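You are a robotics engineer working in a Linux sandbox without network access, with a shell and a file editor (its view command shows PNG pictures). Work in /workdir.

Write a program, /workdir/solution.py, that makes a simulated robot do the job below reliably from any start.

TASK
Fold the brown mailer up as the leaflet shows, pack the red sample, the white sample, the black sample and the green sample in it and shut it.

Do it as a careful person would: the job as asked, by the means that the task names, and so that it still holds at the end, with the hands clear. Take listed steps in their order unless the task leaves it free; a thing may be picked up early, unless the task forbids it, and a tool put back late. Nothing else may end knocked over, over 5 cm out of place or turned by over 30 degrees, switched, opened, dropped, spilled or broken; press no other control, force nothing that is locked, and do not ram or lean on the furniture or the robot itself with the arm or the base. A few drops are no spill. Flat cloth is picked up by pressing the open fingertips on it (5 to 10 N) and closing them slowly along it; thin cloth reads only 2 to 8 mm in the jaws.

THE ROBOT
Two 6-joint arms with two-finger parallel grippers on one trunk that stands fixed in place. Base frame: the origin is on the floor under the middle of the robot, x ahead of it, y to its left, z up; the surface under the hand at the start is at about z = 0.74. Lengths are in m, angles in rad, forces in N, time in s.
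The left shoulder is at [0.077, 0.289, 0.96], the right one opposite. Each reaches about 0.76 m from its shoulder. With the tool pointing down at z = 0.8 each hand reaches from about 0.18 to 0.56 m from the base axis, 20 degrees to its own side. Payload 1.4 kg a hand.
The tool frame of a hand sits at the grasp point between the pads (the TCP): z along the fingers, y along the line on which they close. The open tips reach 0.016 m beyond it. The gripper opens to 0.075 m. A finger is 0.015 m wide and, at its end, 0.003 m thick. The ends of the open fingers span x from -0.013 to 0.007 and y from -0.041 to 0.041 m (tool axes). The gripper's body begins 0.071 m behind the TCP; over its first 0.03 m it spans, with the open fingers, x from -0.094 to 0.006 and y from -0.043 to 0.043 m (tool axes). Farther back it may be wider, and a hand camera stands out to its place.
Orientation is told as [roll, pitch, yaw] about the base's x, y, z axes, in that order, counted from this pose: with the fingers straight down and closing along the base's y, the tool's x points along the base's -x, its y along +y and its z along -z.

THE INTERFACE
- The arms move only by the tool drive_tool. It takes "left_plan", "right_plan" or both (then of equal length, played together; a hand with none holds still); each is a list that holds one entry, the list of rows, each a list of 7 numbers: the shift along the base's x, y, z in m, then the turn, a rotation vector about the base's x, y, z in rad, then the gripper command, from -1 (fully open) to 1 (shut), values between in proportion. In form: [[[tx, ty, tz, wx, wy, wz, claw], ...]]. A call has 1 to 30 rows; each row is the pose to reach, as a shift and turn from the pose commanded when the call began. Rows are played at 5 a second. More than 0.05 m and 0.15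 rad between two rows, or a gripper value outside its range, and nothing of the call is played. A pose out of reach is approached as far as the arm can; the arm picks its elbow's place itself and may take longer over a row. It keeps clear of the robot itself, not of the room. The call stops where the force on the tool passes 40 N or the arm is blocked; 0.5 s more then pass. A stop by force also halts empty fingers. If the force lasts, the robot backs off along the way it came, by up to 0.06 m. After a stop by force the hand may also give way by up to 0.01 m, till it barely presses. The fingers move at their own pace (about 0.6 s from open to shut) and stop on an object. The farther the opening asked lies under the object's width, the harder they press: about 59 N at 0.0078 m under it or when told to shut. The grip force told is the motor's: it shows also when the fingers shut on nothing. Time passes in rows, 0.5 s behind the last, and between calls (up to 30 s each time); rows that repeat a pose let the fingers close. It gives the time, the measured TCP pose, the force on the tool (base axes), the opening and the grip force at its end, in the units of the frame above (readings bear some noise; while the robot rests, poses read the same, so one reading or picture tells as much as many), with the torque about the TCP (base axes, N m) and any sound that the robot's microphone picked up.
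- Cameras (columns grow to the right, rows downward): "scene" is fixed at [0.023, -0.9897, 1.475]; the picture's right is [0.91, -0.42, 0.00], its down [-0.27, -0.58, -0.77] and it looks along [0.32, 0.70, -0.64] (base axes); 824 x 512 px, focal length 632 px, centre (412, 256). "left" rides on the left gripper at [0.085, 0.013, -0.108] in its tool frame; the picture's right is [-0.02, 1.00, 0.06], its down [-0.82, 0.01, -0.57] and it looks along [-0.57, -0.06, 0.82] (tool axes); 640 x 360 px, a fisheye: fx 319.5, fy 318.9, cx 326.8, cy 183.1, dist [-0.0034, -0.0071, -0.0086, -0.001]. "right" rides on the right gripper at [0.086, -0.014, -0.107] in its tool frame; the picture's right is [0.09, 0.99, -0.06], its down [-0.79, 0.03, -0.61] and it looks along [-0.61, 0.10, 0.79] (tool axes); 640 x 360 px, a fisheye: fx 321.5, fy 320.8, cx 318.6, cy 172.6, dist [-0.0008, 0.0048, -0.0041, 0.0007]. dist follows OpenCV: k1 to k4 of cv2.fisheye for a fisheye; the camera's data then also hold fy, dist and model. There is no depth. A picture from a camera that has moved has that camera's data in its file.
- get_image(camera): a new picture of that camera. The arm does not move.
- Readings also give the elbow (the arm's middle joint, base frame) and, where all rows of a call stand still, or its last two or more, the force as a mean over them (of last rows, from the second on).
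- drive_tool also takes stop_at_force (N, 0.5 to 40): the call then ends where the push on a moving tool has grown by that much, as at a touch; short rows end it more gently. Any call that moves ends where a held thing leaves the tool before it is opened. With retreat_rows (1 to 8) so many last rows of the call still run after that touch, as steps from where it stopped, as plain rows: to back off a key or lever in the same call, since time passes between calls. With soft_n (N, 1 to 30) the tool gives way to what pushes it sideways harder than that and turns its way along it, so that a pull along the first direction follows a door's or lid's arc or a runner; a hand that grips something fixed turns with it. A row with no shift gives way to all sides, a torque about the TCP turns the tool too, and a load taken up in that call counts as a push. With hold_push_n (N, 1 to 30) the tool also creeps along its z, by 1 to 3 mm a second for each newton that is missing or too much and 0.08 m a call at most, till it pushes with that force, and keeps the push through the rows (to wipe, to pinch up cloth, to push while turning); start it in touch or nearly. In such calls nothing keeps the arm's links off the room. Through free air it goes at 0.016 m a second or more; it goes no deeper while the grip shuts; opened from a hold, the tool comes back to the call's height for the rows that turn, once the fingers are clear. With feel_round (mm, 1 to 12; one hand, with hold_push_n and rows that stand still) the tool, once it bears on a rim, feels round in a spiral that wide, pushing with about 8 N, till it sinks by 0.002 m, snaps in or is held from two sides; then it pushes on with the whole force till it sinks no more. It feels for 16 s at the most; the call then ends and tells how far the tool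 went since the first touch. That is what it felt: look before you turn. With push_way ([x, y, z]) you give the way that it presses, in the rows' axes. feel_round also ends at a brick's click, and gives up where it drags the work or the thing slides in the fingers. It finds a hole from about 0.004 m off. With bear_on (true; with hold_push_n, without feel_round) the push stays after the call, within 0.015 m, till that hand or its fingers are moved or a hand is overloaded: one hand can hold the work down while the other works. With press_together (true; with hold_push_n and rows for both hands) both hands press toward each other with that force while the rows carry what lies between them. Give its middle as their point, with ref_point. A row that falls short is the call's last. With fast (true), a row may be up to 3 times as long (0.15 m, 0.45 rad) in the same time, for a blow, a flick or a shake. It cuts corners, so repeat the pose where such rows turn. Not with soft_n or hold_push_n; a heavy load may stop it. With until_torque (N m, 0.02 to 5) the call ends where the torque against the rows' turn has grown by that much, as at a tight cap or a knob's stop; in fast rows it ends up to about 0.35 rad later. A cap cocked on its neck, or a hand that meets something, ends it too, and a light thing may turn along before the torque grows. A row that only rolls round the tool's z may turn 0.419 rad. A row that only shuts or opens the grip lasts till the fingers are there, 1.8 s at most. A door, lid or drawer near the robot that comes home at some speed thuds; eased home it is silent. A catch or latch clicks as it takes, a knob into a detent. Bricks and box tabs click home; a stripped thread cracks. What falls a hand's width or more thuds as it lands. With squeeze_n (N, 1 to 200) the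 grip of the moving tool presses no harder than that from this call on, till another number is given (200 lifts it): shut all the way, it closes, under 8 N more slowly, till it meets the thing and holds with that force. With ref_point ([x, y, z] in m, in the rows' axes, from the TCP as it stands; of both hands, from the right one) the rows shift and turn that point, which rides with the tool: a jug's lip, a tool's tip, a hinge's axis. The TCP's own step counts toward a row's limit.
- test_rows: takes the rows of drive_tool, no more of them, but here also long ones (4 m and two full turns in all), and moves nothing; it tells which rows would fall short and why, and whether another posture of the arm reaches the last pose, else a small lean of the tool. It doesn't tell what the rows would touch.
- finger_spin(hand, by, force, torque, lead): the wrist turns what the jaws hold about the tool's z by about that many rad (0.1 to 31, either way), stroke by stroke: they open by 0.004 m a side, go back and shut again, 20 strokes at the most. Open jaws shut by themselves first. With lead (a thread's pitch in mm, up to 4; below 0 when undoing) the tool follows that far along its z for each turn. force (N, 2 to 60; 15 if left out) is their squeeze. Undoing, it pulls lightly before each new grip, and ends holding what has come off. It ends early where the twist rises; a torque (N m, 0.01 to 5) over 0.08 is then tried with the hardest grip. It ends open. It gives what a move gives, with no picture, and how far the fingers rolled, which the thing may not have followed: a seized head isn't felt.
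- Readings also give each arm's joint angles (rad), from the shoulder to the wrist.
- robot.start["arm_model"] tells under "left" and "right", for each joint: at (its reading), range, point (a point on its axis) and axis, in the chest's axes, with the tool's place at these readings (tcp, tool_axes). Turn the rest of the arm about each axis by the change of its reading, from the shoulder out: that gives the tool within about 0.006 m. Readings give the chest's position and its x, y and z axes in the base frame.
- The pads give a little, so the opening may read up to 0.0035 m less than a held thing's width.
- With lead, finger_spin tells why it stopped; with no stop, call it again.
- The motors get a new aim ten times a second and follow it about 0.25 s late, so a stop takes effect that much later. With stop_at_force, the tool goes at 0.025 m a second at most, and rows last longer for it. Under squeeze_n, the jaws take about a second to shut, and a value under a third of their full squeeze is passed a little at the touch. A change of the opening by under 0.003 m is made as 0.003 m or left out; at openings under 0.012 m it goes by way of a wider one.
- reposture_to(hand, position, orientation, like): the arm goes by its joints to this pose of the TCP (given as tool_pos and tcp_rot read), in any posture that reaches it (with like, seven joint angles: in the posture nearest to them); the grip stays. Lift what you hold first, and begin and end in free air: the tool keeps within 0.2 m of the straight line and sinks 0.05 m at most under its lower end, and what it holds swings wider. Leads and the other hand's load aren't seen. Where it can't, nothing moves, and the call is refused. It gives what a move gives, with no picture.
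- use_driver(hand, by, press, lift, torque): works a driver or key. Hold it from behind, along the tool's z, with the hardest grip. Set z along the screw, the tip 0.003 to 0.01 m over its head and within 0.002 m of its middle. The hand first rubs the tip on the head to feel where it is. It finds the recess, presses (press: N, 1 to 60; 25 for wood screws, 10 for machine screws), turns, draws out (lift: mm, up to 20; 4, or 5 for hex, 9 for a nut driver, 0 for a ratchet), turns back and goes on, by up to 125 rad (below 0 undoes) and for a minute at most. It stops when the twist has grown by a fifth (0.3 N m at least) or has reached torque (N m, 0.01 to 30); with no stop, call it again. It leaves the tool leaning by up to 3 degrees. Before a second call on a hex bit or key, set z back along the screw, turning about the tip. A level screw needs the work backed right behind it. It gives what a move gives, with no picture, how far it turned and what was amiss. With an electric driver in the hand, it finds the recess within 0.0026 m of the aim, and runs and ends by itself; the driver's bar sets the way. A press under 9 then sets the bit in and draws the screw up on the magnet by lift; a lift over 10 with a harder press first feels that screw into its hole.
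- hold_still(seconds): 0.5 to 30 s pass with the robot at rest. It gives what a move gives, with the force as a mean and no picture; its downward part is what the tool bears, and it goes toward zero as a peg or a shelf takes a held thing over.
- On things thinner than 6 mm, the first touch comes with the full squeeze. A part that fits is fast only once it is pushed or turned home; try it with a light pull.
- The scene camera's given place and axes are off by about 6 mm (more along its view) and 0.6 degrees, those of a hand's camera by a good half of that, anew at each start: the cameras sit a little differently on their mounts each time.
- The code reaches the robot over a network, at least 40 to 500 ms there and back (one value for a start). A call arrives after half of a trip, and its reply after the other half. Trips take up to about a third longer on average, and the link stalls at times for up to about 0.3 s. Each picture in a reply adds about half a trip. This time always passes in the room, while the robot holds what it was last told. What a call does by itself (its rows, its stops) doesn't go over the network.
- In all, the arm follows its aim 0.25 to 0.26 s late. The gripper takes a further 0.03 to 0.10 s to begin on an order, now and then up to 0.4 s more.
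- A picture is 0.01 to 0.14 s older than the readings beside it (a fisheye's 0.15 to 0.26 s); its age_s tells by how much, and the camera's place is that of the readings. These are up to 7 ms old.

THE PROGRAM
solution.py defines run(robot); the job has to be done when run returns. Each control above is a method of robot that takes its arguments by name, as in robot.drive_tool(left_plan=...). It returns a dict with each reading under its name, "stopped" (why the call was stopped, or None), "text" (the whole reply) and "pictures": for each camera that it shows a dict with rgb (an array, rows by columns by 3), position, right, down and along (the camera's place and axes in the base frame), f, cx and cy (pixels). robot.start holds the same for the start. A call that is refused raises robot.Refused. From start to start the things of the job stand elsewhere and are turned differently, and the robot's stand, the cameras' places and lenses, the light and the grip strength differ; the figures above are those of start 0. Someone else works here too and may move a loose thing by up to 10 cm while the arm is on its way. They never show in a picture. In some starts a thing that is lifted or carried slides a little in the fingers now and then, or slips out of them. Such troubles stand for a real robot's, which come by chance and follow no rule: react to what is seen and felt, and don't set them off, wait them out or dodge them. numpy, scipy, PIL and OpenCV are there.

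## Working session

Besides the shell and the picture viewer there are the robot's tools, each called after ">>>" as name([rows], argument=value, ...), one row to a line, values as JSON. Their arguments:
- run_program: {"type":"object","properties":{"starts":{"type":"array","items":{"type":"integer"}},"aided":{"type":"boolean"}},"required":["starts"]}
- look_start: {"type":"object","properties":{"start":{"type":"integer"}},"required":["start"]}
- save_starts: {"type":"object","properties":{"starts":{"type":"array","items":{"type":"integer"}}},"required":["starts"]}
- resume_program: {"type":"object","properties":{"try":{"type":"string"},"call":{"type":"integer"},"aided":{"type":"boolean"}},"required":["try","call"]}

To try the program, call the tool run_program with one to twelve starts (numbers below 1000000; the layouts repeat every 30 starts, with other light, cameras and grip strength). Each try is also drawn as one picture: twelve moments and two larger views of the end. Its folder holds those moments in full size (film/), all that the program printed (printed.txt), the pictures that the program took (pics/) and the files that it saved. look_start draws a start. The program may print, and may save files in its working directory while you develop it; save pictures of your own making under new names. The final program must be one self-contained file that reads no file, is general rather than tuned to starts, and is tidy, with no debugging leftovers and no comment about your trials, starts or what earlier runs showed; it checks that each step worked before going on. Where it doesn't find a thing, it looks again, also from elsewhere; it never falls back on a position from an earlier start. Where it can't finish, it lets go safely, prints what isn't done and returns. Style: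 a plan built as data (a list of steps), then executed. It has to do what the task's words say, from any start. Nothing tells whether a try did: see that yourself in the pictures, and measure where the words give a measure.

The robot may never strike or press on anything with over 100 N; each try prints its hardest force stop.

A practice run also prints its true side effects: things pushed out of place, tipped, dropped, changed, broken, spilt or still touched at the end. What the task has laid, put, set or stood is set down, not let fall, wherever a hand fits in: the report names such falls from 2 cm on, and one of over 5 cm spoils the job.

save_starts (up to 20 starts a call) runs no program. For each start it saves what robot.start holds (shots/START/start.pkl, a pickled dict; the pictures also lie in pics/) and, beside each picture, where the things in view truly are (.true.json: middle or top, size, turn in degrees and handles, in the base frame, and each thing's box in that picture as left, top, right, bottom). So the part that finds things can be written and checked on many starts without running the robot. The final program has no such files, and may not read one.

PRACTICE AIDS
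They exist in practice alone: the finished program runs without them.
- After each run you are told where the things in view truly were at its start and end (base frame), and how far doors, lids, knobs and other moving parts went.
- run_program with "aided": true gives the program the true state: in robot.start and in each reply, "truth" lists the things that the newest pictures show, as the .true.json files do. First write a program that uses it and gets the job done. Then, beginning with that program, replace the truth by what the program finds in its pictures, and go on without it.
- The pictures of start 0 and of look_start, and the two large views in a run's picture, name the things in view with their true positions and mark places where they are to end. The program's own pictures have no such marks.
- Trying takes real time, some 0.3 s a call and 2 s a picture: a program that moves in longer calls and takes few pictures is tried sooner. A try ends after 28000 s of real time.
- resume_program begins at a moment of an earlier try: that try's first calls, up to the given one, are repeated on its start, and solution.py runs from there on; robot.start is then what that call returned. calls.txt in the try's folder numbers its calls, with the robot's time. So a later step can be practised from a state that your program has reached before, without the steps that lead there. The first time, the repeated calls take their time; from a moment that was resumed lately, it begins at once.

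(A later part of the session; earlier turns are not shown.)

>>> run_program(starts=[0,1,2,3,4,5,6,8], aided=true)

```text
start 0: the program ran to its end; ended at 484 s after 299 calls; force stops 0; side effects: none; picture: runs/059_start0/film.png
truly, at the start (base frame, m): brown mailer middle [0.319, -0.069, 0.741], turned -80.0 degrees; red sample middle [0.303, 0.297, 0.748], turned 163.0 degrees; brown mailer inside top [0.323, -0.068, 0.742], turned -80.0 degrees; white sample middle [0.22, -0.31, 0.748], turned 16.0 degrees; black sample middle [0.499, 0.313, 0.748], turned -75.0 degrees; green sample middle [0.36, -0.48, 0.748], turned -32.0 degrees; brown mailer right outer wall middle [0.341, -0.202, 0.741], turned to 0.0 degrees (shut 90.0, open 0.0); brown mailer right wall top middle [0.347, -0.237, 0.741], turned to 0.0 degrees (shut 90.0, open 0.0); brown mailer left wall top middle [0.29, 0.098, 0.741], turned to 0.0 degrees (shut 90.0, open 0.0); brown mailer left inner wall middle [0.285, 0.132, 0.741], turned to 0.0 degrees (shut 90.0, open 0.0); brown mailer left outer wall middle [0.296, 0.064, 0.741], turned to 0.0 degrees (shut 90.0, open 0.0); brown mailer right inner wall middle [0.353, -0.27, 0.741], turned to 0.0 degrees (shut 90.0, open 0.0); brown mailer right front ear middle [0.247, -0.212, 0.741], turned to -0.0 degrees (shut 90.0, open 0.0); brown mailer left back ear middle [0.39, 0.073, 0.741], turned to 0.0 degrees (shut 90.0, open 0.0); brown mailer right back ear middle [0.433, -0.18, 0.741], turned to 0.0 degrees (shut 90.0, open 0.0); brown mailer left front ear middle [0.204, 0.042, 0.741], turned to -0.0 degrees (shut 90.0, open 0.0)
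truly, at the end (base frame, m): brown mailer middle [0.388, 0.001, 0.741], turned -90.0 degrees; red sample middle [0.422, 0.039, 0.751], turned 89.0 degrees; brown mailer inside top [0.392, 0.001, 0.742], turned -90.0 degrees; white sample middle [0.22, -0.31, 0.748], turned 16.0 degrees; black sample middle [0.499, 0.313, 0.748], turned -75.0 degrees; green sample middle [0.36, -0.48, 0.748], turned -32.0 degrees; brown mailer right wall top middle [0.387, -0.1, 0.804], turned to 93.1 degrees (shut 90.0, open 0.0); brown mailer left wall top middle [0.388, 0.101, 0.804], turned to 93.6 degrees (shut 90.0, open 0.0); brown mailer right lid wing middle [0.455, -0.115, 0.868], turned to -1.3 degrees (shut 90.0, open 0.0); brown mailer left lid wing middle [0.456, 0.116, 0.868], turned to -1.4 degrees (shut 90.0, open 0.0); brown mailer right outer wall middle [0.387, -0.103, 0.773], turned to 89.6 degrees (shut 90.0, open 0.0); brown mailer left outer wall middle [0.389, 0.104, 0.773], turned to 89.6 degrees (shut 90.0, open 0.0); brown mailer right inner wall middle [0.387, -0.096, 0.773], turned to 86.2 degrees (shut 90.0, open 0.0); brown mailer left inner wall middle [0.388, 0.097, 0.773], turned to 85.7 degrees (shut 90.0, open 0.0); brown mailer tuck flap middle [0.457, 0.0, 0.957], turned to 0.0 degrees (shut 90.0, open 0.0); brown mailer lid middle [0.455, 0.0, 0.866], turned to -1.2 degrees (shut 90.0, open 0.0)
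truly, parts that move: brown mailer right outer wall turns from 90 (shut) to 0 (open) degrees: 0 at the start, 0 to 90.4 on the way, 89.6 at the end; brown mailer right wall top turns from 90 (shut) to 0 (open) degrees: 0 at the start, 0 to 98.9 on the way, 93.1 at the end; brown mailer left wall top turns from 90 (shut) to 0 (open) degrees: 0 at the start, 0 to 98.9 on the way, 93.6 at the end; brown mailer left inner wall turns from 90 (shut) to 0 (open) degrees: 0 at the start, 0 to 110.1 on the way, 85.7 at the end; brown mailer left outer wall turns from 90 (shut) to 0 (open) degrees: 0 at the start, 0 to 90.4 on the way, 89.6 at the end; brown mailer right inner wall turns from 90 (shut) to 0 (open) degrees: 0 at the start, 0 to 108.6 on the way, 86.2 at the end; brown mailer right front ear turns from 90 (shut) to 0 (open) degrees: -0 at the start, -0 to 90.1 on the way, 89.6 at the end; brown mailer left back ear turns from 90 (shut) to 0 (open) degrees: 0 at the start, 0 to 91.4 on the way, 89.6 at the end
pack the white sample: the white sample is no longer there
pack the white sample: the white sample is no longer there
pack the white sample: the white sample is no longer there
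Not done: pack the white sample; pack the black sample; pack the green sample; f

start 1: the program ran to its end; ended at 908 s after 584 calls; force stops 2, the hardest at 106 N; side effects: none; picture: runs/059_start1/film.png
truly, at the start (base frame, m): brown mailer middle [0.304, 0.044, 0.739], turned -83.0 degrees; red sample middle [0.472, -0.157, 0.746], turned 152.0 degrees; brown mailer inside top [0.308, 0.044, 0.74], turned -83.0 degrees; white sample middle [0.412, -0.257, 0.746], turned 75.0 degrees; black sample middle [0.478, 0.32, 0.746], turned 55.0 degrees; green sample middle [0.326, 0.365, 0.746], turned -145.0 degrees; brown mailer left outer wall middle [0.288, 0.178, 0.739], turned to 0.0 degrees (shut 90.0, open 0.0); brown mailer left wall top middle [0.284, 0.212, 0.739], turned to 0.0 degrees (shut 90.0, open 0.0); brown mailer left inner wall middle [0.28, 0.246, 0.739], turned to 0.0 degrees (shut 90.0, open 0.0); brown mailer left back ear middle [0.383, 0.182, 0.739], turned to 0.0 degrees (shut 90.0, open 0.0); brown mailer right front ear middle [0.225, -0.095, 0.739], turned to -0.0 degrees (shut 90.0, open 0.0); brown mailer right outer wall middle [0.32, -0.09, 0.739], turned to 0.0 degrees (shut 90.0, open 0.0); brown mailer left front ear middle [0.195, 0.16, 0.739], turned to -0.0 degrees (shut 90.0, open 0.0); brown mailer front wall middle [0.209, 0.033, 0.739], turned to 0.0 degrees (shut 90.0, open 0.0); brown mailer right wall top middle [0.324, -0.125, 0.739], turned to 0.0 degrees (shut 90.0, open 0.0); brown mailer back wall middle [0.399, 0.055, 0.739], turned to -0.0 degrees (shut 90.0, open 0.0)
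truly, at the end (base frame, m): brown mailer middle [0.357, -0.008, 0.739], turned -92.0 degrees; red sample middle [0.389, -0.051, 0.749], turned -92.0 degrees; white sample middle [0.333, -0.052, 0.749], turned -93.0 degrees; black sample middle [0.391, 0.03, 0.749], turned 87.0 degrees; green sample middle [0.339, 0.037, 0.749], turned -93.0 degrees; brown mailer left lid wing middle [0.358, 0.083, 0.817], turned to 92.6 degrees (shut 90.0, open 0.0); brown mailer right lid wing middle [0.35, -0.099, 0.817], turned to 92.4 degrees (shut 90.0, open 0.0); brown mailer tuck flap middle [0.288, -0.005, 0.867], turned to 40.7 degrees (shut 90.0, open 0.0); brown mailer left wall top middle [0.362, 0.092, 0.801], turned to 93.0 degrees (shut 90.0, open 0.0); brown mailer right wall top middle [0.353, -0.108, 0.801], turned to 93.2 degrees (shut 90.0, open 0.0); brown mailer left outer wall middle [0.362, 0.095, 0.77], turned to 89.6 degrees (shut 90.0, open 0.0); brown mailer right outer wall middle [0.353, -0.111, 0.77], turned to 89.6 degrees (shut 90.0, open 0.0); brown mailer lid middle [0.368, -0.009, 0.836], turned to 55.0 degrees (shut 90.0, open 0.0); brown mailer front wall middle [0.294, -0.005, 0.77], turned to 91.1 degrees (shut 90.0, open 0.0); brown mailer back wall middle [0.42, -0.011, 0.77], turned to 91.2 degrees (shut 90.0, open 0.0); leaflet middle [0.681, -0.316, 0.87], turned -88.0 degrees
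truly, parts that move: brown mailer left outer wall turns from 90 (shut) to 0 (open) degrees: 0 at the start, 0 to 90.4 on the way, 89.6 at the end; brown mailer left wall top turns from 90 (shut) to 0 (open) degrees: 0 at the start, 0 to 98.5 on the way, 93 at the end; brown mailer left inner wall turns from 90 (shut) to 0 (open) degrees: 0 at the start, 0 to 108.7 on the way, 86.3 at the end; brown mailer left back ear turns from 90 (shut) to 0 (open) degrees: 0 at the start, 0 to 93.1 on the way, 89.6 at the end; brown mailer right front ear turns from 90 (shut) to 0 (open) degrees: -0 at the start, -0 to 90.8 on the way, 89.6 at the end; brown mailer right outer wall turns from 90 (shut) to 0 (open) degrees: 0 at the start, 0 to 90.4 on the way, 89.6 at the end; brown mailer left front ear turns from 90 (shut) to 0 (open) degrees: -0 at the start, -0 to 90.1 on the way, 89.6 at the end; brown mailer front wall turns from 90 (shut) to 0 (open) degrees: 0 at the start, 0 to 91.2 on the way, 91.1 at the end
shut the lid: it does not look done
shut the lid: it does not look done
shut the lid: it does not look done
Not done: shut the lid

start 2: the program ran to its end; ended at 834 s after 544 calls; force stops 0; side effects: glue bottle tipped; glue bottle was pushed out of place; picture: runs/059_start2/film.png
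truly, at the start (base frame, m): brown mailer middle [0.415, 0.101, 0.742], turned -85.0 degrees; red sample middle [0.375, -0.302, 0.75], turned -40.0 degrees; brown mailer inside top [0.419, 0.101, 0.744], turned -85.0 degrees; white sample middle [0.49, -0.236, 0.75], turned -1.0 degrees; black sample middle [0.283, 0.386, 0.75], turned -99.0 degrees; green sample middle [0.414, 0.385, 0.75], turned 59.0 degrees; brown mailer left front ear middle [0.311, 0.221, 0.742], turned to -0.0 degrees (shut 90.0, open 0.0); brown mailer right front ear middle [0.331, -0.035, 0.742], turned to -0.0 degrees (shut 90.0, open 0.0); brown mailer left outer wall middle [0.404, 0.235, 0.742], turned to 0.0 degrees (shut 90.0, open 0.0); brown mailer left wall top middle [0.402, 0.27, 0.742], turned to 0.0 degrees (shut 90.0, open 0.0); brown mailer right wall top middle [0.428, -0.069, 0.742], turned to 0.0 degrees (shut 90.0, open 0.0); brown mailer front wall middle [0.32, 0.093, 0.742], turned to 0.0 degrees (shut 90.0, open 0.0); brown mailer right inner wall middle [0.431, -0.103, 0.742], turned to 0.0 degrees (shut 90.0, open 0.0); brown mailer right outer wall middle [0.426, -0.034, 0.742], turned to 0.0 degrees (shut 90.0, open 0.0); brown mailer left inner wall middle [0.399, 0.304, 0.742], turned to 0.0 degrees (shut 90.0, open 0.0); brown mailer left back ear middle [0.499, 0.236, 0.742], turned to 0.0 degrees (shut 90.0, open 0.0)
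truly, at the end (base frame, m): brown mailer middle [0.385, -0.006, 0.742], turned -87.0 degrees; red sample middle [0.422, -0.044, 0.753], turned 93.0 degrees; white sample middle [0.365, -0.051, 0.753], turned -88.0 degrees; black sample middle [0.415, 0.035, 0.753], turned -88.0 degrees; green sample middle [0.362, 0.037, 0.753], turned 93.0 degrees; brown mailer left lid wing middle [0.377, 0.085, 0.821], turned to 92.0 degrees (shut 90.0, open 0.0); brown mailer right lid wing middle [0.387, -0.097, 0.821], turned to 92.4 degrees (shut 90.0, open 0.0); brown mailer tuck flap middle [0.317, -0.009, 0.87], turned to 43.8 degrees (shut 90.0, open 0.0); brown mailer left wall top middle [0.38, 0.095, 0.805], turned to 93.3 degrees (shut 90.0, open 0.0); brown mailer right wall top middle [0.391, -0.106, 0.805], turned to 92.7 degrees (shut 90.0, open 0.0); brown mailer left outer wall middle [0.38, 0.098, 0.774], turned to 89.6 degrees (shut 90.0, open 0.0); brown mailer right outer wall middle [0.391, -0.109, 0.774], turned to 89.6 degrees (shut 90.0, open 0.0); brown mailer lid middle [0.396, -0.005, 0.84], turned to 55.0 degrees (shut 90.0, open 0.0); brown mailer front wall middle [0.322, -0.009, 0.774], turned to 91.1 degrees (shut 90.0, open 0.0); brown mailer back wall middle [0.449, -0.002, 0.774], turned to 91.2 degrees (shut 90.0, open 0.0); glue bottle middle [0.639, -0.422, 0.795], turned -99.0 degrees
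truly, parts that move: brown mailer left front ear turns from 90 (shut) to 0 (open) degrees: -0 at the start, -0 to 95.2 on the way, 89.6 at the end; brown mailer right front ear turns from 90 (shut) to 0 (open) degrees: -0 at the start, -0 to 90.4 on the way, 89.6 at the end; brown mailer left outer wall turns from 90 (shut) to 0 (open) degrees: 0 at the start, 0 to 90.4 on the way, 89.6 at the end; brown mailer left wall top turns from 90 (shut) to 0 (open) degrees: 0 at the start, 0 to 98.4 on the way, 93.3 at the end; brown mailer right wall top turns from 90 (shut) to 0 (open) degrees: 0 at the start, -0.1 to 94.3 on the way, 92.7 at the end; brown mailer front wall turns from 90 (shut) to 0 (open) degrees: 0 at the start, 0 to 91.2 on the way, 91.1 at the end; brown mailer right inner wall turns from 90 (shut) to 0 (open) degrees: 0 at the start, 0 to 111.1 on the way, 86.6 at the end; brown mailer right outer wall turns from 90 (shut) to 0 (open) degrees: 0 at the start, 0 to 90.4 on the way, 89.6 at the end
shut the lid: it does not look done
shut the lid: it does not look done
shut the lid: it does not look done
Not done: shut the lid

start 3: the program ran to its end; ended at 760 s after 523 calls; force stops 0; side effects: none; picture: runs/059_start3/film.png
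truly, at the start (base frame, m): brown mailer middle [0.397, -0.002, 0.733], turned -102.0 degrees; red sample middle [0.539, -0.301, 0.74], turned -39.0 degrees; brown mailer inside top [0.401, -0.002, 0.734], turned -102.0 degrees; white sample middle [0.499, 0.277, 0.74], turned -39.0 degrees; black sample middle [0.399, 0.39, 0.74], turned -125.0 degrees; green sample middle [0.45, -0.414, 0.74], turned 31.0 degrees; brown mailer left front ear middle [0.333, 0.144, 0.733], turned to -0.0 degrees (shut 90.0, open 0.0); brown mailer left wall top middle [0.434, 0.164, 0.733], turned to 0.0 degrees (shut 90.0, open 0.0); brown mailer left outer wall middle [0.426, 0.13, 0.733], turned to 0.0 degrees (shut 90.0, open 0.0); brown mailer left inner wall middle [0.441, 0.198, 0.733], turned to 0.0 degrees (shut 90.0, open 0.0); brown mailer front wall middle [0.304, 0.019, 0.733], turned to 0.0 degrees (shut 90.0, open 0.0); brown mailer left back ear middle [0.517, 0.104, 0.733], turned to 0.0 degrees (shut 90.0, open 0.0); brown mailer right front ear middle [0.278, -0.107, 0.733], turned to -0.0 degrees (shut 90.0, open 0.0); brown mailer right wall top middle [0.361, -0.168, 0.733], turned to 0.0 degrees (shut 90.0, open 0.0); brown mailer right inner wall middle [0.354, -0.201, 0.733], turned to 0.0 degrees (shut 90.0, open 0.0); brown mailer right outer wall middle [0.369, -0.134, 0.733], turned to 0.0 degrees (shut 90.0, open 0.0)
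truly, at the end (base frame, m): brown mailer middle [0.354, -0.006, 0.733], turned -73.0 degrees; red sample middle [0.399, -0.035, 0.743], turned 108.0 degrees; white sample middle [0.375, 0.042, 0.743], turned 108.0 degrees; black sample middle [0.321, 0.029, 0.743], turned -72.0 degrees; green sample middle [0.347, -0.055, 0.743], turned -71.0 degrees; brown mailer right lid wing middle [0.379, -0.095, 0.813], turned to 91.7 degrees (shut 90.0, open 0.0); brown mailer left lid wing middle [0.324, 0.08, 0.813], turned to 91.8 degrees (shut 90.0, open 0.0); brown mailer tuck flap middle [0.29, -0.027, 0.864], turned to 40.9 degrees (shut 90.0, open 0.0); brown mailer left wall top middle [0.324, 0.089, 0.796], turned to 91.8 degrees (shut 90.0, open 0.0); brown mailer right wall top middle [0.384, -0.102, 0.796], turned to 92.7 degrees (shut 90.0, open 0.0); brown mailer left outer wall middle [0.323, 0.092, 0.765], turned to 89.6 degrees (shut 90.0, open 0.0); brown mailer right outer wall middle [0.385, -0.105, 0.765], turned to 89.6 degrees (shut 90.0, open 0.0); brown mailer lid middle [0.365, -0.003, 0.832], turned to 54.2 degrees (shut 90.0, open 0.0); brown mailer front wall middle [0.294, -0.025, 0.764], turned to 90.9 degrees (shut 90.0, open 0.0); white spirit bottle middle [0.291, -0.559, 0.855], turned 115.0 degrees
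truly, parts that move: brown mailer left front ear turns from 90 (shut) to 0 (open) degrees: -0 at the start, -0 to 90 on the way, 89.6 at the end; brown mailer left wall top turns from 90 (shut) to 0 (open) degrees: 0 at the start, 0 to 98.9 on the way, 91.8 at the end; brown mailer left outer wall turns from 90 (shut) to 0 (open) degrees: 0 at the start, 0 to 90.4 on the way, 89.6 at the end; brown mailer left inner wall turns from 90 (shut) to 0 (open) degrees: 0 at the start, 0 to 111.8 on the way, 87.5 at the end; brown mailer front wall turns from 90 (shut) to 0 (open) degrees: 0 at the start, 0 to 91.2 on the way, 90.9 at the end; brown mailer left back ear turns from 90 (shut) to 0 (open) degrees: 0 at the start, 0 to 90 on the way, 89.6 at the end; brown mailer right front ear turns from 90 (shut) to 0 (open) degrees: -0 at the start, -0 to 90.1 on the way, 89.6 at the end; brown mailer right wall top turns from 90 (shut) to 0 (open) degrees: 0 at the start, 0 to 98.8 on the way, 92.7 at the end
pack the black sample: the black sample has moved
pack the black sample: the black sample has moved
shut the lid: it does not look done
shut the lid: it does not look done
shut the lid: it does not look done
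Not done: shut the lid

start 4: the program ran to its end; ended at 470 s after 284 calls; force stops 0; side effects: none; picture: runs/059_start4/film.png
truly, at the start (base frame, m): brown mailer middle [0.285, 0.037, 0.732], turned -86.0 degrees; red sample middle [0.247, -0.27, 0.739], turned -11.0 degrees; brown mailer inside top [0.289, 0.037, 0.733], turned -86.0 degrees; white sample middle [0.402, -0.172, 0.739], turned -16.0 degrees; black sample middle [0.559, 0.238, 0.739], turned -161.0 degrees; green sample middle [0.372, 0.416, 0.739], turned -46.0 degrees; brown mailer left back ear middle [0.37, 0.171, 0.732], turned to 0.0 degrees (shut 90.0, open 0.0); brown mailer left wall top middle [0.274, 0.206, 0.732], turned to 0.0 degrees (shut 90.0, open 0.0); brown mailer right outer wall middle [0.293, -0.098, 0.732], turned to 0.0 degrees (shut 90.0, open 0.0); brown mailer left outer wall middle [0.276, 0.171, 0.732], turned to 0.0 degrees (shut 90.0, open 0.0); brown mailer left inner wall middle [0.272, 0.24, 0.732], turned to 0.0 degrees (shut 90.0, open 0.0); brown mailer right front ear middle [0.199, -0.098, 0.732], turned to -0.0 degrees (shut 90.0, open 0.0); brown mailer right wall top middle [0.295, -0.133, 0.732], turned to 0.0 degrees (shut 90.0, open 0.0); brown mailer right inner wall middle [0.297, -0.167, 0.732], turned to 0.0 degrees (shut 90.0, open 0.0); brown mailer left lid wing middle [0.468, 0.164, 0.732], turned to 0.0 degrees (shut 90.0, open 0.0); brown mailer front wall middle [0.189, 0.031, 0.732], turned to 0.0 degrees (shut 90.0, open 0.0)
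truly, at the end (base frame, m): brown mailer middle [0.389, 0.001, 0.732], turned -90.0 degrees; red sample middle [0.238, -0.347, 0.739], turned -10.0 degrees; brown mailer inside top [0.393, 0.001, 0.733], turned -90.0 degrees; white sample middle [0.395, -0.331, 0.739], turned -15.0 degrees; black sample middle [0.561, 0.346, 0.739], turned -161.0 degrees; green sample middle [0.46, 0.387, 0.739], turned -46.0 degrees; brown mailer left wall top middle [0.389, 0.101, 0.795], turned to 92.3 degrees (shut 90.0, open 0.0); brown mailer right wall top middle [0.389, -0.099, 0.795], turned to 93.4 degrees (shut 90.0, open 0.0); brown mailer left lid wing middle [0.456, 0.117, 0.859], turned to -1.4 degrees (shut 90.0, open 0.0); brown mailer right lid wing middle [0.456, -0.114, 0.859], turned to -1.3 degrees (shut 90.0, open 0.0); brown mailer left outer wall middle [0.389, 0.105, 0.764], turned to 89.6 degrees (shut 90.0, open 0.0); brown mailer left inner wall middle [0.389, 0.097, 0.764], turned to 87.1 degrees (shut 90.0, open 0.0); brown mailer right outer wall middle [0.389, -0.102, 0.764], turned to 89.6 degrees (shut 90.0, open 0.0); brown mailer right inner wall middle [0.389, -0.095, 0.763], turned to 85.9 degrees (shut 90.0, open 0.0); brown mailer tuck flap middle [0.458, 0.001, 0.948], turned to 0.0 degrees (shut 90.0, open 0.0); brown mailer lid middle [0.455, 0.001, 0.857], turned to -1.0 degrees (shut 90.0, open 0.0)
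truly, parts that move: brown mailer left back ear turns from 90 (shut) to 0 (open) degrees: 0 at the start, 0 to 93.6 on the way, 89.6 at the end; brown mailer left wall top turns from 90 (shut) to 0 (open) degrees: 0 at the start, 0 to 98 on the way, 92.3 at the end; brown mailer right outer wall turns from 90 (shut) to 0 (open) degrees: 0 at the start, 0 to 90.4 on the way, 89.6 at the end; brown mailer left outer wall turns from 90 (shut) to 0 (open) degrees: 0 at the start, 0 to 90.4 on the way, 89.6 at the end; brown mailer left inner wall turns from 90 (shut) to 0 (open) degrees: 0 at the start, 0 to 111.1 on the way, 87.1 at the end; brown mailer right front ear turns from 90 (shut) to 0 (open) degrees: -0 at the start, -0 to 90.1 on the way, 89.6 at the end; brown mailer right wall top turns from 90 (shut) to 0 (open) degrees: 0 at the start, 0 to 99 on the way, 93.4 at the end; brown mailer right inner wall turns from 90 (shut) to 0 (open) degrees: 0 at the start, 0 to 110.2 on the way, 85.9 at the end
pack the red sample: the red sample is no longer there
pack the red sample: no way to take the red sample
pack the red sample: no way to take the red sample
Not done: pack the red sample; pack the white sample; pack the black sample; pac

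start 5: the program ran to its end; ended at 734 s after 473 calls; force stops 0; side effects: none; picture: runs/059_start5/film.png
truly, at the start (base frame, m): brown mailer middle [0.434, 0.006, 0.748], turned -89.0 degrees; red sample middle [0.486, -0.273, 0.756], turned -174.0 degrees; brown mailer inside top [0.438, 0.006, 0.75], turned -89.0 degrees; white sample middle [0.35, -0.249, 0.756], turned 127.0 degrees; black sample middle [0.426, 0.309, 0.756], turned -63.0 degrees; green sample middle [0.547, 0.349, 0.756], turned 161.0 degrees; white spirit bottle middle [0.42, 0.53, 0.87], turned 30.0 degrees; brown mailer right inner wall middle [0.437, -0.198, 0.748], turned to 0.0 degrees (shut 90.0, open 0.0); brown mailer right wall top middle [0.436, -0.164, 0.748], turned to 0.0 degrees (shut 90.0, open 0.0); brown mailer right front ear middle [0.342, -0.124, 0.748], turned to -0.0 degrees (shut 90.0, open 0.0); brown mailer left inner wall middle [0.431, 0.21, 0.748], turned to 0.0 degrees (shut 90.0, open 0.0); brown mailer right outer wall middle [0.436, -0.129, 0.748], turned to 0.0 degrees (shut 90.0, open 0.0); brown mailer left wall top middle [0.431, 0.176, 0.748], turned to 0.0 degrees (shut 90.0, open 0.0); brown mailer left front ear middle [0.338, 0.133, 0.748], turned to -0.0 degrees (shut 90.0, open 0.0); leaflet middle [0.7, -0.399, 0.88], turned -97.0 degrees
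truly, at the end (base frame, m): brown mailer right wall top middle [0.382, -0.099, 0.811], turned to 93.8 degrees (shut 90.0, open 0.0); brown mailer left wall top middle [0.377, 0.102, 0.811], turned to 92.9 degrees (shut 90.0, open 0.0); brown mailer right lid wing middle [0.382, -0.089, 0.786], turned to 92.8 degrees (shut 90.0, open 0.0); brown mailer left lid wing middle [0.377, 0.092, 0.786], turned to 92.9 degrees (shut 90.0, open 0.0); brown mailer right outer wall middle [0.382, -0.102, 0.78], turned to 89.6 degrees (shut 90.0, open 0.0); brown mailer left outer wall middle [0.377, 0.105, 0.78], turned to 89.6 degrees (shut 90.0, open 0.0); brown mailer right inner wall middle [0.382, -0.095, 0.78], turned to 85.5 degrees (shut 90.0, open 0.0); brown mailer left inner wall middle [0.377, 0.098, 0.78], turned to 86.4 degrees (shut 90.0, open 0.0); brown mailer lid middle [0.38, 0.002, 0.809], turned to 91.0 degrees (shut 90.0, open 0.0); brown mailer front wall middle [0.315, 0.0, 0.78], turned to 89.2 degrees (shut 90.0, open 0.0); brown mailer tuck flap middle [0.318, 0.0, 0.779], turned to 88.6 degrees (shut 90.0, open 0.0); brown mailer back wall middle [0.443, 0.003, 0.78], turned to 91.2 degrees (shut 90.0, open 0.0); white spirit bottle middle [0.42, 0.53, 0.87], turned 30.0 degrees
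truly, parts that move: brown mailer right inner wall turns from 90 (shut) to 0 (open) degrees: 0 at the start, 0 to 110.3 on the way, 85.5 at the end; brown mailer right wall top turns from 90 (shut) to 0 (open) degrees: 0 at the start, 0 to 98.9 on the way, 93.8 at the end; brown mailer right front ear turns from 90 (shut) to 0 (open) degrees: -0 at the start, -0 to 90.3 on the way, 89.6 at the end; brown mailer left inner wall turns from 90 (shut) to 0 (open) degrees: 0 at the start, 0 to 109.8 on the way, 86.4 at the end; brown mailer right outer wall turns from 90 (shut) to 0 (open) degrees: 0 at the start, 0 to 90.4 on the way, 89.6 at the end; brown mailer left wall top turns from 90 (shut) to 0 (open) degrees: 0 at the start, 0 to 98.8 on the way, 92.9 at the end; brown mailer left front ear turns from 90 (shut) to 0 (open) degrees: -0 at the start, -0 to 90.3 on the way, 89.6 at the end; brown mailer left outer wall turns from 90 (shut) to 0 (open) degrees: 0 at the start, 0 to 90.4 on the way, 89.6 at the end
The mailer is folded, packed and shut.

start 6: the program ran to its end; ended at 107 s after 82 calls; force stops 0; side effects: none; picture: runs/059_start6/film.png
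truly, at the start (base frame, m): brown mailer middle [0.343, -0.075, 0.74], turned -100.0 degrees; red sample middle [0.365, -0.45, 0.747], turned -106.0 degrees; brown mailer inside top [0.347, -0.075, 0.741], turned -100.0 degrees; white sample middle [0.547, 0.08, 0.747], turned -42.0 degrees; black sample middle [0.444, -0.386, 0.747], turned 100.0 degrees; green sample middle [0.435, 0.243, 0.747], turned -175.0 degrees; brown mailer left front ear middle [0.272, 0.068, 0.74], turned to -0.0 degrees (shut 90.0, open 0.0); brown mailer right wall top middle [0.314, -0.242, 0.74], turned to 0.0 degrees (shut 90.0, open 0.0); brown mailer right inner wall middle [0.308, -0.276, 0.74], turned to 0.0 degrees (shut 90.0, open 0.0); brown mailer right outer wall middle [0.32, -0.208, 0.74], turned to 0.0 degrees (shut 90.0, open 0.0); brown mailer left outer wall middle [0.366, 0.058, 0.74], turned to 0.0 degrees (shut 90.0, open 0.0); brown mailer right front ear middle [0.228, -0.185, 0.74], turned to -0.0 degrees (shut 90.0, open 0.0); brown mailer front wall middle [0.249, -0.058, 0.74], turned to 0.0 degrees (shut 90.0, open 0.0); brown mailer left wall top middle [0.372, 0.093, 0.74], turned to 0.0 degrees (shut 90.0, open 0.0); brown mailer right back ear middle [0.414, -0.217, 0.74], turned to 0.0 degrees (shut 90.0, open 0.0); brown mailer left inner wall middle [0.378, 0.127, 0.74], turned to 0.0 degrees (shut 90.0, open 0.0)
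truly, at the end (base frame, m): brown mailer middle [0.343, -0.075, 0.74], turned -100.0 degrees; red sample middle [0.365, -0.45, 0.747], turned -106.0 degrees; brown mailer inside top [0.347, -0.075, 0.741], turned -100.0 degrees; white sample middle [0.547, 0.08, 0.747], turned -42.0 degrees; black sample middle [0.444, -0.386, 0.747], turned 100.0 degrees; green sample middle [0.492, 0.316, 0.747], turned -174.0 degrees; brown mailer left front ear middle [0.272, 0.068, 0.74], turned to -0.0 degrees (shut 90.0, open 0.0); brown mailer right front ear middle [0.228, -0.185, 0.74], turned to -0.0 degrees (shut 90.0, open 0.0); brown mailer left outer wall middle [0.366, 0.058, 0.74], turned to 0.0 degrees (shut 90.0, open 0.0); brown mailer right outer wall middle [0.32, -0.208, 0.74], turned to 0.0 degrees (shut 90.0, open 0.0); brown mailer left wall top middle [0.372, 0.093, 0.74], turned to 0.0 degrees (shut 90.0, open 0.0); brown mailer right wall top middle [0.314, -0.242, 0.74], turned to 0.0 degrees (shut 90.0, open 0.0); brown mailer left inner wall middle [0.378, 0.127, 0.74], turned to 0.0 degrees (shut 90.0, open 0.0); brown mailer right inner wall middle [0.308, -0.276, 0.74], turned to 0.0 degrees (shut 90.0, open 0.0); brown mailer front wall middle [0.249, -0.058, 0.74], turned to 0.0 degrees (shut 90.0, open 0.0); brown mailer left back ear middle [0.458, 0.036, 0.74], turned to 0.0 degrees (shut 90.0, open 0.0)
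truly, parts that move: brown mailer left front ear turns from 90 (shut) to 0 (open) degrees: -0 at the start, -0 to -0 on the way, -0 at the end; brown mailer right wall top turns from 90 (shut) to 0 (open) degrees: 0 at the start, 0 to 0 on the way, 0 at the end; brown mailer right inner wall turns from 90 (shut) to 0 (open) degrees: 0 at the start, 0 to 0 on the way, 0 at the end; brown mailer right outer wall turns from 90 (shut) to 0 (open) degrees: 0 at the start, 0 to 0 on the way, 0 at the end; brown mailer left outer wall turns from 90 (shut) to 0 (open) degrees: 0 at the start, 0 to 0 on the way, 0 at the end; brown mailer right front ear turns from 90 (shut) to 0 (open) degrees: -0 at the start, -0 to -0 on the way, -0 at the end; brown mailer front wall turns from 90 (shut) to 0 (open) degrees: 0 at the start, 0 to 0 on the way, 0 at the end; brown mailer left wall top turns from 90 (shut) to 0 (open) degrees: 0 at the start, 0 to 0 on the way, 0 at the end
move samples out of the way: the white sample is no longer there
move samples out of the way: the white sample is no longer there
move samples out of the way: the white sample is no longer there
Not done: move samples out of the way; slide the mailer between the hands; look

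start 8: the program ran to its end; ended at 633 s after 439 calls; force stops 0; side effects: none; picture: runs/059_start8/film.png
truly, at the start (base frame, m): brown mailer middle [0.391, -0.007, 0.748], turned -92.0 degrees; red sample middle [0.28, 0.346, 0.756], turned 0.0 degrees; brown mailer inside top [0.395, -0.007, 0.75], turned -92.0 degrees; white sample middle [0.41, -0.377, 0.756], turned -148.0 degrees; black sample middle [0.283, -0.264, 0.756], turned 177.0 degrees; green sample middle [0.507, 0.285, 0.756], turned -67.0 degrees; brown mailer left front ear middle [0.302, 0.125, 0.748], turned to -0.0 degrees (shut 90.0, open 0.0); brown mailer right front ear middle [0.293, -0.132, 0.748], turned to -0.0 degrees (shut 90.0, open 0.0); brown mailer right outer wall middle [0.387, -0.142, 0.748], turned to 0.0 degrees (shut 90.0, open 0.0); brown mailer right wall top middle [0.386, -0.176, 0.748], turned to 0.0 degrees (shut 90.0, open 0.0); brown mailer left outer wall middle [0.396, 0.128, 0.748], turned to 0.0 degrees (shut 90.0, open 0.0); brown mailer left wall top middle [0.397, 0.163, 0.748], turned to 0.0 degrees (shut 90.0, open 0.0); brown mailer right inner wall middle [0.385, -0.211, 0.748], turned to 0.0 degrees (shut 90.0, open 0.0); brown mailer left inner wall middle [0.398, 0.197, 0.748], turned to 0.0 degrees (shut 90.0, open 0.0); brown mailer front wall middle [0.296, -0.003, 0.748], turned to 0.0 degrees (shut 90.0, open 0.0); brown mailer right back ear middle [0.481, -0.138, 0.748], turned to 0.0 degrees (shut 90.0, open 0.0)
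truly, at the end (base frame, m): brown mailer left wall top middle [0.387, 0.095, 0.811], turned to 93.3 degrees (shut 90.0, open 0.0); brown mailer right wall top middle [0.39, -0.105, 0.811], turned to 92.9 degrees (shut 90.0, open 0.0); brown mailer left lid wing middle [0.387, 0.086, 0.785], turned to 92.6 degrees (shut 90.0, open 0.0); brown mailer right lid wing middle [0.39, -0.096, 0.785], turned to 91.7 degrees (shut 90.0, open 0.0); brown mailer left outer wall middle [0.387, 0.099, 0.78], turned to 89.6 degrees (shut 90.0, open 0.0); brown mailer left inner wall middle [0.387, 0.092, 0.78], turned to 86.0 degrees (shut 90.0, open 0.0); brown mailer right outer wall middle [0.391, -0.108, 0.78], turned to 89.6 degrees (shut 90.0, open 0.0); brown mailer right inner wall middle [0.39, -0.101, 0.78], turned to 86.4 degrees (shut 90.0, open 0.0); brown mailer lid middle [0.389, -0.005, 0.809], turned to 90.9 degrees (shut 90.0, open 0.0); brown mailer front wall middle [0.324, -0.006, 0.78], turned to 89.2 degrees (shut 90.0, open 0.0); brown mailer tuck flap middle [0.327, -0.006, 0.779], turned to 88.7 degrees (shut 90.0, open 0.0); brown mailer back wall middle [0.452, -0.004, 0.78], turned to 91.2 degrees (shut 90.0, open 0.0); glue bottle middle [0.235, -0.505, 0.834], turned 45.0 degrees; leaflet middle [0.619, -0.436, 0.879], turned -97.0 degrees
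truly, parts that move: brown mailer left front ear turns from 90 (shut) to 0 (open) degrees: -0 at the start, -0 to 92.2 on the way, 89.6 at the end; brown mailer right front ear turns from 90 (shut) to 0 (open) degrees: -0 at the start, -0 to 90.1 on the way, 89.6 at the end; brown mailer right outer wall turns from 90 (shut) to 0 (open) degrees: 0 at the start, 0 to 90.4 on the way, 89.6 at the end; brown mailer right wall top turns from 90 (shut) to 0 (open) degrees: 0 at the start, 0 to 98.7 on the way, 92.9 at the end; brown mailer left outer wall turns from 90 (shut) to 0 (open) degrees: 0 at the start, 0 to 90.4 on the way, 89.6 at the end; brown mailer left wall top turns from 90 (shut) to 0 (open) degrees: 0 at the start, 0 to 98.5 on the way, 93.3 at the end; brown mailer right inner wall turns from 90 (shut) to 0 (open) degrees: 0 at the start, 0 to 110.9 on the way, 86.4 at the end; brown mailer left inner wall turns from 90 (shut) to 0 (open) degrees: 0 at the start, 0 to 106.6 on the way, 86 at the end
The mailer is folded, packed and shut.
```

```bash
cd /workdir && dev/o | cut -c1-170
```

```text
11:32
== runs/059_start0
#21 25s 0 find the mailer and the  | [319 -69   9 742] err[-0.2 -0.2 -0.6  1.2]
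#38 61s 1 move samples out of the  | [319 -69   9 742] err[-0.2 -0.2 -0.6  1.2]
#48 74s 2 slide the mailer between | [389  -6   1 742] err[ 0.4 -0.8 -0.2  1.2]
#66 100s 3 look at the mailer close | [389  -6   1 742] err[ 0.3 -0.8 -0.2  1. ]
#79 124s 4 fold the left front ear | [390  -6   1 742] err[-0.4  0.3 -0.2  1. ] lfe89
#87 141s 5 fold the left back ear | [390  -6   1 742] err[-0.4  0.3 -0.2  1. ] lbe89
   gauge left top 22 true 15.2
#94 153s 6 curl the left side | [390  -6   1 742] err[-0.4  0.3 -0.2  1. ] lT15 lI8
#109 179s 7 fold the right front ear | [390  -6   1 742] err[-0.2 -0.6 -0.2  1. ] rfe89
#117 197s 8 fold the right back ear | [390  -6   1 742] err[-0.2 -0.6 -0.2  1. ] rbe89
#124 208s 9 curl the right side | [390  -6   1 742] err[-0.2 -0.6 -0.2  1. ] rT16 rI7
   #181 heard: click, click
   #194 heard: click, click
#204 365s 10 build the box | [391  -5   1 742] err[0.9 0.2 0.2 1. ] lO90 lT95 lI86 rO90 rT93 rI86
#204 365s 11 set the box straight | [391  -5   1 742] err[0.9 0.2 0.2 1. ]
#247 422s 12 pack the red sample | [389   0   0 742] err[ 0.7 -0.5 -0.3  1. ]
   spy white False None true [ 220. -310.   16.  748.]
!! pack the white sample: the white sample is no longer there
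   spy white False None true [ 220. -310.   16.  748.]
!! pack the white sample: the white sample is no longer there
   spy white False None true [ 220. -310.   16.  748.]
!! pack the white sample: the white sample is no longer there
#299 484s 13 pack the white sample | [389   0   0 742] err[ 0.7 -0.6 -0.3  1. ] F89 B89
!! Not done: pack the white sample; pack the black sample; pack the green sample; fold the wings and th
real 640s cpu 21s
== runs/059_start1
#21 24s 0 find the mailer and the  | [303  43   7 741] err[-0.6 -0.6 -0.1  1.6]
   spy green True [250.9 376.7  77.1] true [ 255.  377. -104.  746.]
#89 132s 1 move samples out of the  | [303  43   7 741] err[-0.6 -0.6 -0.1  1.6]
#109 154s 2 slide the mailer between | [391  66   3 741] err[-1.1  0.2  0.1  1.6]
#127 180s 3 look at the mailer close | [391  66   3 741] err[-1.   0.3  0.2  1.6]
#140 203s 4 fold the left front ear | [391  66   3 741] err[-0.8  0.3  0.2  1.6] lfe89
#148 220s 5 fold the left back ear | [391  66   3 741] err[-0.8  0.3  0.2  1.6] lbe89
#155 231s 6 curl the left side | [391  66   3 741] err[-0.8  0.3  0.2  1.6] lT14 lI5
#170 256s 7 fold the right front ear | [392  66   3 741] err[-0.5 -0.   0.2  1.6] rfe89
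   #174 stopped in row 17 (right hand): the force on the tool passed its limit at 40 N (
   gauge right back ear 88 true 98.5
#181 277s 8 fold the right back ear | [392  66   3 741] err[-0.5 -2.   0.2  1.6] rbe98
   gauge right top 20 true 13.8
#188 288s 9 curl the right side | [392  66   3 741] err[-0.5 -2.   0.2  1.6] rT14 rI7
   #245 heard: click, click
   #258 heard: click, click
#268 442s 10 build the box | [391  65   3 741] err[-0.2  0.1 -0.   1.6] lO90 lT95 lI86 rO90 rT94 rI86
#278 456s 11 set the box straight | [390   2   0 741] err[0.2 0.7 0.2 1.6]
#321 514s 12 pack the red sample | [388  -4   2 741] err[-0.   0.7  0.7  1.6]
   spy white True [ 390.3 -226.    92.6] true [ 390. -222.  -89.  746.]
#365 575s 13 pack the white sample | [386  -7   3 741] err[0.4 0.1 0.9 1.6]
#408 630s 14 pack the black sample | [385   0   2 741] err[ 0.6 -0.1  1.   1.6] rbe90
#451 686s 15 pack the green sample | [383   3   1 741] err[-0.1  0.6  0.9  1.6]
#491 744s 16 fold the wings and the f | [380   2   1 741] err[0.  0.4 1.  1.6] TK44 lW93 rW92
!! shut the lid: it does not look done
   #522 stopped in row 26 (left hand): the force on the tool passed its limit at 106 N (
   gauge lid 70 true 54.9
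   fit 0.21 [380.9  -8.3  -1.3]
!! shut the lid: it does not look done
!! shut the lid: it does not look done
#584 908s 17 shut the lid | [357  -8  -2 741] err[0.4 0.2 0.  1.6] F91 B91 LID55 TK41
!! Not done: shut the lid
real 1163s cpu 29s
== runs/059_start2
#21 23s 0 find the mailer and the  | [415 100   5 743] err[-0.2 -1.4 -0.4  1.4]
#55 84s 1 move samples out of the  | [415 100   5 743] err[-0.2 -1.4 -0.4  1.4]
#75 105s 2 slide the mailer between | [370  50   1 743] err[-0.2 -0.2  0.1  1.4]
#93 130s 3 look at the mailer close | [370  50   1 743] err[ 0.3 -0.1  0.2  1.3]
#106 152s 4 fold the left front ear | [370  50   1 743] err[-0.1 -0.3  0.1  1.3] lfe89
#114 168s 5 fold the left back ear | [370  50   1 743] err[-0.1  0.7  0.1  1.3] lbe89
#121 179s 6 curl the left side | [370  50   1 743] err[-0.1  0.7  0.1  1.3] lT16 lI6
#136 204s 7 fold the right front ear | [370  49   1 743] err[ 0.3 -1.1  0.3  1.3] rfe89
#144 221s 8 fold the right back ear | [370  49   1 743] err[-0.7 -1.1  0.3  1.3] rbe89
   gauge right top 22 true 15.4
#151 232s 9 curl the right side | [370  49   1 743] err[-0.7 -1.1  0.3  1.3] rT15 rI7
   #210 heard: click, click
   #221 heard: click, click
#231 384s 10 build the box | [370  50   1 743] err[ 0.4 -0.2  0.   1.3] lO90 lT95 lI85 rO90 rT93 rI86
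#241 397s 11 set the box straight | [391   1   0 743] err[ 0.  -0.2 -0.   1.3]
   spy red True [ 383.7 -219.3   90.4] true [ 386. -215.   90.  750.]
#285 458s 12 pack the red sample | [388  -7   2 743] err[ 0.2 -0.  -0.3  1.3]
   spy white True [ 391.4 -229.8   91.1] true [ 390. -224.  -89.  750.]
#328 512s 13 pack the white sample | [386 -10   3 743] err[ 0.4 -0.1  0.1  1.3]
#371 567s 14 pack the black sample | [385  -4   2 743] err[-0.1 -0.4  0.1  1.3]
#414 620s 15 pack the green sample | [384  -1   1 743] err[ 0.5 -0.5  0.2  1.3]
   #415 the right forearm leant on something, up to 6 N
#454 677s 16 fold the wings and the f | [382  -5   1 743] err[ 0.6 -0.   0.2  1.3] TK45 lW92 rW92
!! shut the lid: it does not look done
!! shut the lid: it does not look done
!! shut the lid: it does not look done
#544 834s 17 shut the lid | [385  -6   3 743] err[0.4 0.1 0.1 1.3] F91 B91 LID55
!! Not done: shut the lid
real 1142s cpu 27s
== runs/059_start3
#21 21s 0 find the mailer and the  | [397  -3 -12 736] err[ 0.1 -1.  -0.4  2.9]
#21 21s 1 move samples out of the  | [397  -3 -12 736] err[ 0.1 -1.  -0.4  2.9]
#31 43s 2 slide the mailer between | [394   2   2 736] err[-0.9 -1.8 -0.4  2.9]
#49 66s 3 look at the mailer close | [394   2   2 735] err[-0.9 -1.7 -0.3  2.5]
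#62 87s 4 fold the left front ear | [394   2   2 735] err[-1.2 -0.7 -0.4  2.5] lfe89
#70 103s 5 fold the left back ear | [394   2   2 735] err[-1.2 -0.7 -0.4  2.5] lbe89
   gauge left top 24 true 16.4
#77 113s 6 curl the left side | [394   2   2 735] err[-1.2 -0.7 -0.4  2.5] lT16 lI6
#92 136s 7 fold the right front ear | [394   2   2 735] err[-0.8 -1.2 -0.3  2.5] rfe89
#100 152s 8 fold the right back ear | [394   2   2 735] err[-0.8 -1.2 -0.3  2.5] rbe89
   gauge right top 24 true 15.7
#107 162s 9 curl the right side | [394   2   2 735] err[-0.8 -1.2 -0.3  2.5] rT16 rI6
   #164 heard: click, click
   #177 heard: click, click
#187 307s 10 build the box | [395   3   2 735] err[ 0.1 -1.1 -0.3  2.5] lO90 lT94 lI86 rO90 rT93 rI86
#197 318s 11 set the box straight | [392   1   0 735] err[ 0.2 -1.3  0.2  2.5]
   spy red True [ 390.4 -217.5  271.4] true [ 391. -213.   91.  740.]
   spy red True [ 385.8 -213.3   91.4] true [ 391. -213.   91.  740.]
#240 372s 12 pack the red sample | [390  -5   1 735] err[-0.5 -1.2 -0.6  2.5]
#283 424s 13 pack the white sample | [388   2   1 735] err[-0.5 -0.8 -0.4  2.5]
   spy black True [401.3 423.8  48. ] true [ 384.  438. -121.  740.]
!! pack the black sample: the black sample has moved
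!! pack the black sample: the black sample has moved
#350 507s 14 pack the black sample | [386   5  -1 735] err[-0.3 -1.6 -0.3  2.5]
#393 559s 15 pack the green sample | [384   3   0 735] err[ 0.3 -1.  -0.5  2.5]
   gauge flap 52 true 43.5
#433 611s 16 fold the wings and the f | [382   2  -1 735] err[-0.  -1.  -0.6  2.5] TK44 lW92 rW92
!! shut the lid: it does not look done
   gauge lid 70 true 54.9
   fit 0.13 [392.7   6.2  12.2]
!! shut the lid: it does not look done
!! shut the lid: it does not look done
#523 760s 17 shut the lid | [354  -8  17 735] err[ 0.2 -1.7  0.2  2.5] F91 B91 LID54 TK41
!! Not done: shut the lid
real 1057s cpu 28s
== runs/059_start4
#21 24s 0 find the mailer and the  | [285  36   4 733] err[ 0.5 -1.2 -0.2  0.8]
#72 108s 1 move samples out of the  | [285  36   4 733] err[ 0.5 -1.2 -0.2  0.8]
#82 120s 2 slide the mailer between | [385  66   5 733] err[ 1.2 -0.8 -0.4  0.8]
#100 146s 3 look at the mailer close | [384  67   5 733] err[ 0.4 -0.3 -0.3  0.6]
#113 169s 4 fold the left front ear | [386  66   5 733] err[ 1.7 -0.7 -0.5  0.6] lfe89
#121 186s 5 fold the left back ear | [386  66   5 733] err[ 1.7  0.3 -0.5  0.6] lbe89
#128 197s 6 curl the left side | [386  66   5 733] err[ 1.7  0.3 -0.5  0.6] lT16 lI7
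#143 222s 7 fold the right front ear | [386  66   5 733] err[ 1.9 -1.   0.5  0.6] rfe89
#151 240s 8 fold the right back ear | [386  66   5 733] err[ 1.9 -1.   0.5  0.6] rbe89
   gauge right top 22 true 15.6
#158 251s 9 curl the right side | [386  66   5 733] err[ 0.9 -1.   0.5  0.6] rT16 rI7
   #215 heard: click, click
   #228 heard: click, click
#238 406s 10 build the box | [387  66   4 733] err[1.9 0.1 0.4 0.6] lO90 lT93 lI86 rO90 rT93 rI86
#248 420s 11 set the box straight | [391   1   0 733] err[1.8 0.  0.2 0.6]
   spy red False None true [ 238. -347.  -10.  739.]
!! pack the red sample: the red sample is no longer there
!! pack the red sample: no way to take the red sample
!! pack the red sample: no way to take the red sample
#284 470s 12 pack the red sample | [391   1   0 733] err[1.8 0.  0.1 0.6] F90 B90
!! Not done: pack the red sample; pack the white sample; pack the black sample; pack the green sample; 
real 629s cpu 21s
== runs/059_start5
#21 24s 0 find the mailer and the  | [434   7   1 750] err[ 0.   0.6 -0.2  1.6]
#72 108s 1 move samples out of the  | [434   7   1 750] err[ 0.   0.6 -0.2  1.6]
#82 119s 2 slide the mailer between | [390   0   1 750] err[ 0.4  0.9 -0.3  1.6]
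#100 145s 3 look at the mailer close | [391   0   1 750] err[ 0.7  1.1 -0.3  1.8]
#113 167s 4 fold the left front ear | [390   0   1 750] err[ 0.4  0.9 -0.3  1.8] lfe89
#121 184s 5 fold the left back ear | [390   0   1 750] err[ 0.4  1.9 -0.3  1.8] lbe89
   gauge left top 22 true 15.5
#128 196s 6 curl the left side | [390   0   1 750] err[ 0.4  1.9 -0.3  1.8] lT16 lI6
#143 222s 7 fold the right front ear | [391  -1   1 750] err[ 0.7 -0.  -0.2  1.8] rfe89
   gauge right back ear 96 true 88.8
#151 239s 8 fold the right back ear | [391  -1   1 750] err[-0.3 -0.  -0.2  1.8] rbe89
   gauge right top 30 true 17.3
#158 250s 9 curl the right side | [391  -1   1 750] err[-0.3 -0.  -0.2  1.8] rT17 rI6
   #215 heard: click, click
   #228 heard: click, click
#238 405s 10 build the box | [392  -1   1 750] err[ 0.9  0.7 -0.2  1.8] lO90 lT93 lI86 rO90 rT94 rI85
#238 405s 11 set the box straight | [392  -1   1 750] err[ 0.9  0.7 -0.2  1.8]
#281 462s 12 pack the red sample | [390  -9   2 750] err[1.  0.5 0.3 1.8]
#324 517s 13 pack the white sample | [389 -10   3 750] err[0.5 0.6 0.2 1.8]
#368 578s 14 pack the black sample | [387  -3   2 750] err[0.6 0.7 0.2 1.8]
#411 634s 15 pack the green sample | [385   0   1 750] err[0.8 0.9 0.1 1.8]
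#451 691s 16 fold the wings and the f | [380   2   1 750] err[0.7 0.5 0.2 1.8] TK44 lW93 rW93
#473 734s 17 shut the lid | [380   2   1 750] err[1.5 0.3 0.4 1.8] F89 B91 LID91 TK89
!! The mailer is folded, packed and shut.
real 1007s cpu 26s
== runs/059_start6
#21 22s 0 find the mailer and the  | [343 -75  -9 740] err[-0.  -0.5  0.5  0.4]
   spy white False None true [547.  80. -42. 747.]
!! move samples out of the way: the white sample is no longer there
   spy white True [525.4  90.9 138.3] true [547.  80. -42. 747.]
   spy white False None true [547.  80. -42. 747.]
!! move samples out of the way: the white sample is no longer there
   spy white True [523.1  93.  137.6] true [547.  80. -42. 747.]
   spy white False None true [547.  80. -42. 747.]
!! move samples out of the way: the white sample is no longer there
#82 107s 1 move samples out of the  | [343 -75  -9 740] err[-0.  -0.5  0.5  0.4]
!! Not done: move samples out of the way; slide the mailer between the hands; look at the mailer closel
real 112s cpu 14s
== runs/059_start8
#21 21s 0 find the mailer and the  | [391  -7  -2 749] err[-0.2 -0.5 -0.   1.3]
#38 54s 1 move samples out of the  | [391  -7  -2 749] err[-0.2 -0.5 -0.   1.3]
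#48 64s 2 slide the mailer between | [391  -1  -1 749] err[-0.2 -0.8 -0.6  1.3]
#66 87s 3 look at the mailer close | [391  -1  -1 749] err[-0.2 -0.9 -0.5  1. ]
#79 108s 4 fold the left front ear | [391  -1  -1 749] err[-1.2  0.1 -0.5  1. ] lfe89
#87 125s 5 fold the left back ear | [391  -1  -1 749] err[-1.2  1.1 -0.5  1. ] lbe89
#94 135s 6 curl the left side | [391  -1  -1 749] err[-1.2  1.1 -0.5  1. ] lT16 lI6
#109 159s 7 fold the right front ear | [391  -3   0 749] err[-0.5 -0.8 -0.3  1. ] rfe89
#117 176s 8 fold the right back ear | [391  -3   0 749] err[-0.5 -1.8 -0.3  1. ] rbe89
#124 186s 9 curl the right side | [391  -3   0 749] err[-0.5 -1.8 -0.3  1. ] rT16 rI6
   #181 heard: click, click
   #194 heard: click, click
#204 333s 10 build the box | [393  -2   0 749] err[ 0.  -0.3  0.   1. ] lO90 lT94 lI86 rO90 rT93 rI86
#204 333s 11 set the box straight | [393  -2   0 749] err[ 0.  -0.3  0.   1. ]
   spy red True [275.8 345.2   1.2] true [280. 346.   0. 756.]
#247 384s 12 pack the red sample | [391   4  -1 749] err[ 0.2 -0.2  0.7  1. ]
   spy white True [ 407.9 -380.4   32.2] true [ 410. -377. -148.  756.]
#290 432s 13 pack the white sample | [389  -2   0 749] err[-0.6 -1.1  0.6  1. ]
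#333 483s 14 pack the black sample | [388  -5   1 749] err[-0.3 -0.6 -0.2  1. ]
#377 539s 15 pack the green sample | [387  -2   0 749] err[-0.2 -0.4  0.2  1. ]
#417 593s 16 fold the wings and the f | [386  -6   0 749] err[-0.4 -0.7 -0.1  1. ] TK44 lW93 rW92
#439 633s 17 shut the lid | [389  -5   1 749] err[-0.5 -0.3  0.1  1. ] F89 B91 LID91 TK89
!! The mailer is folded, packed and shut.
real 893s cpu 24s
```

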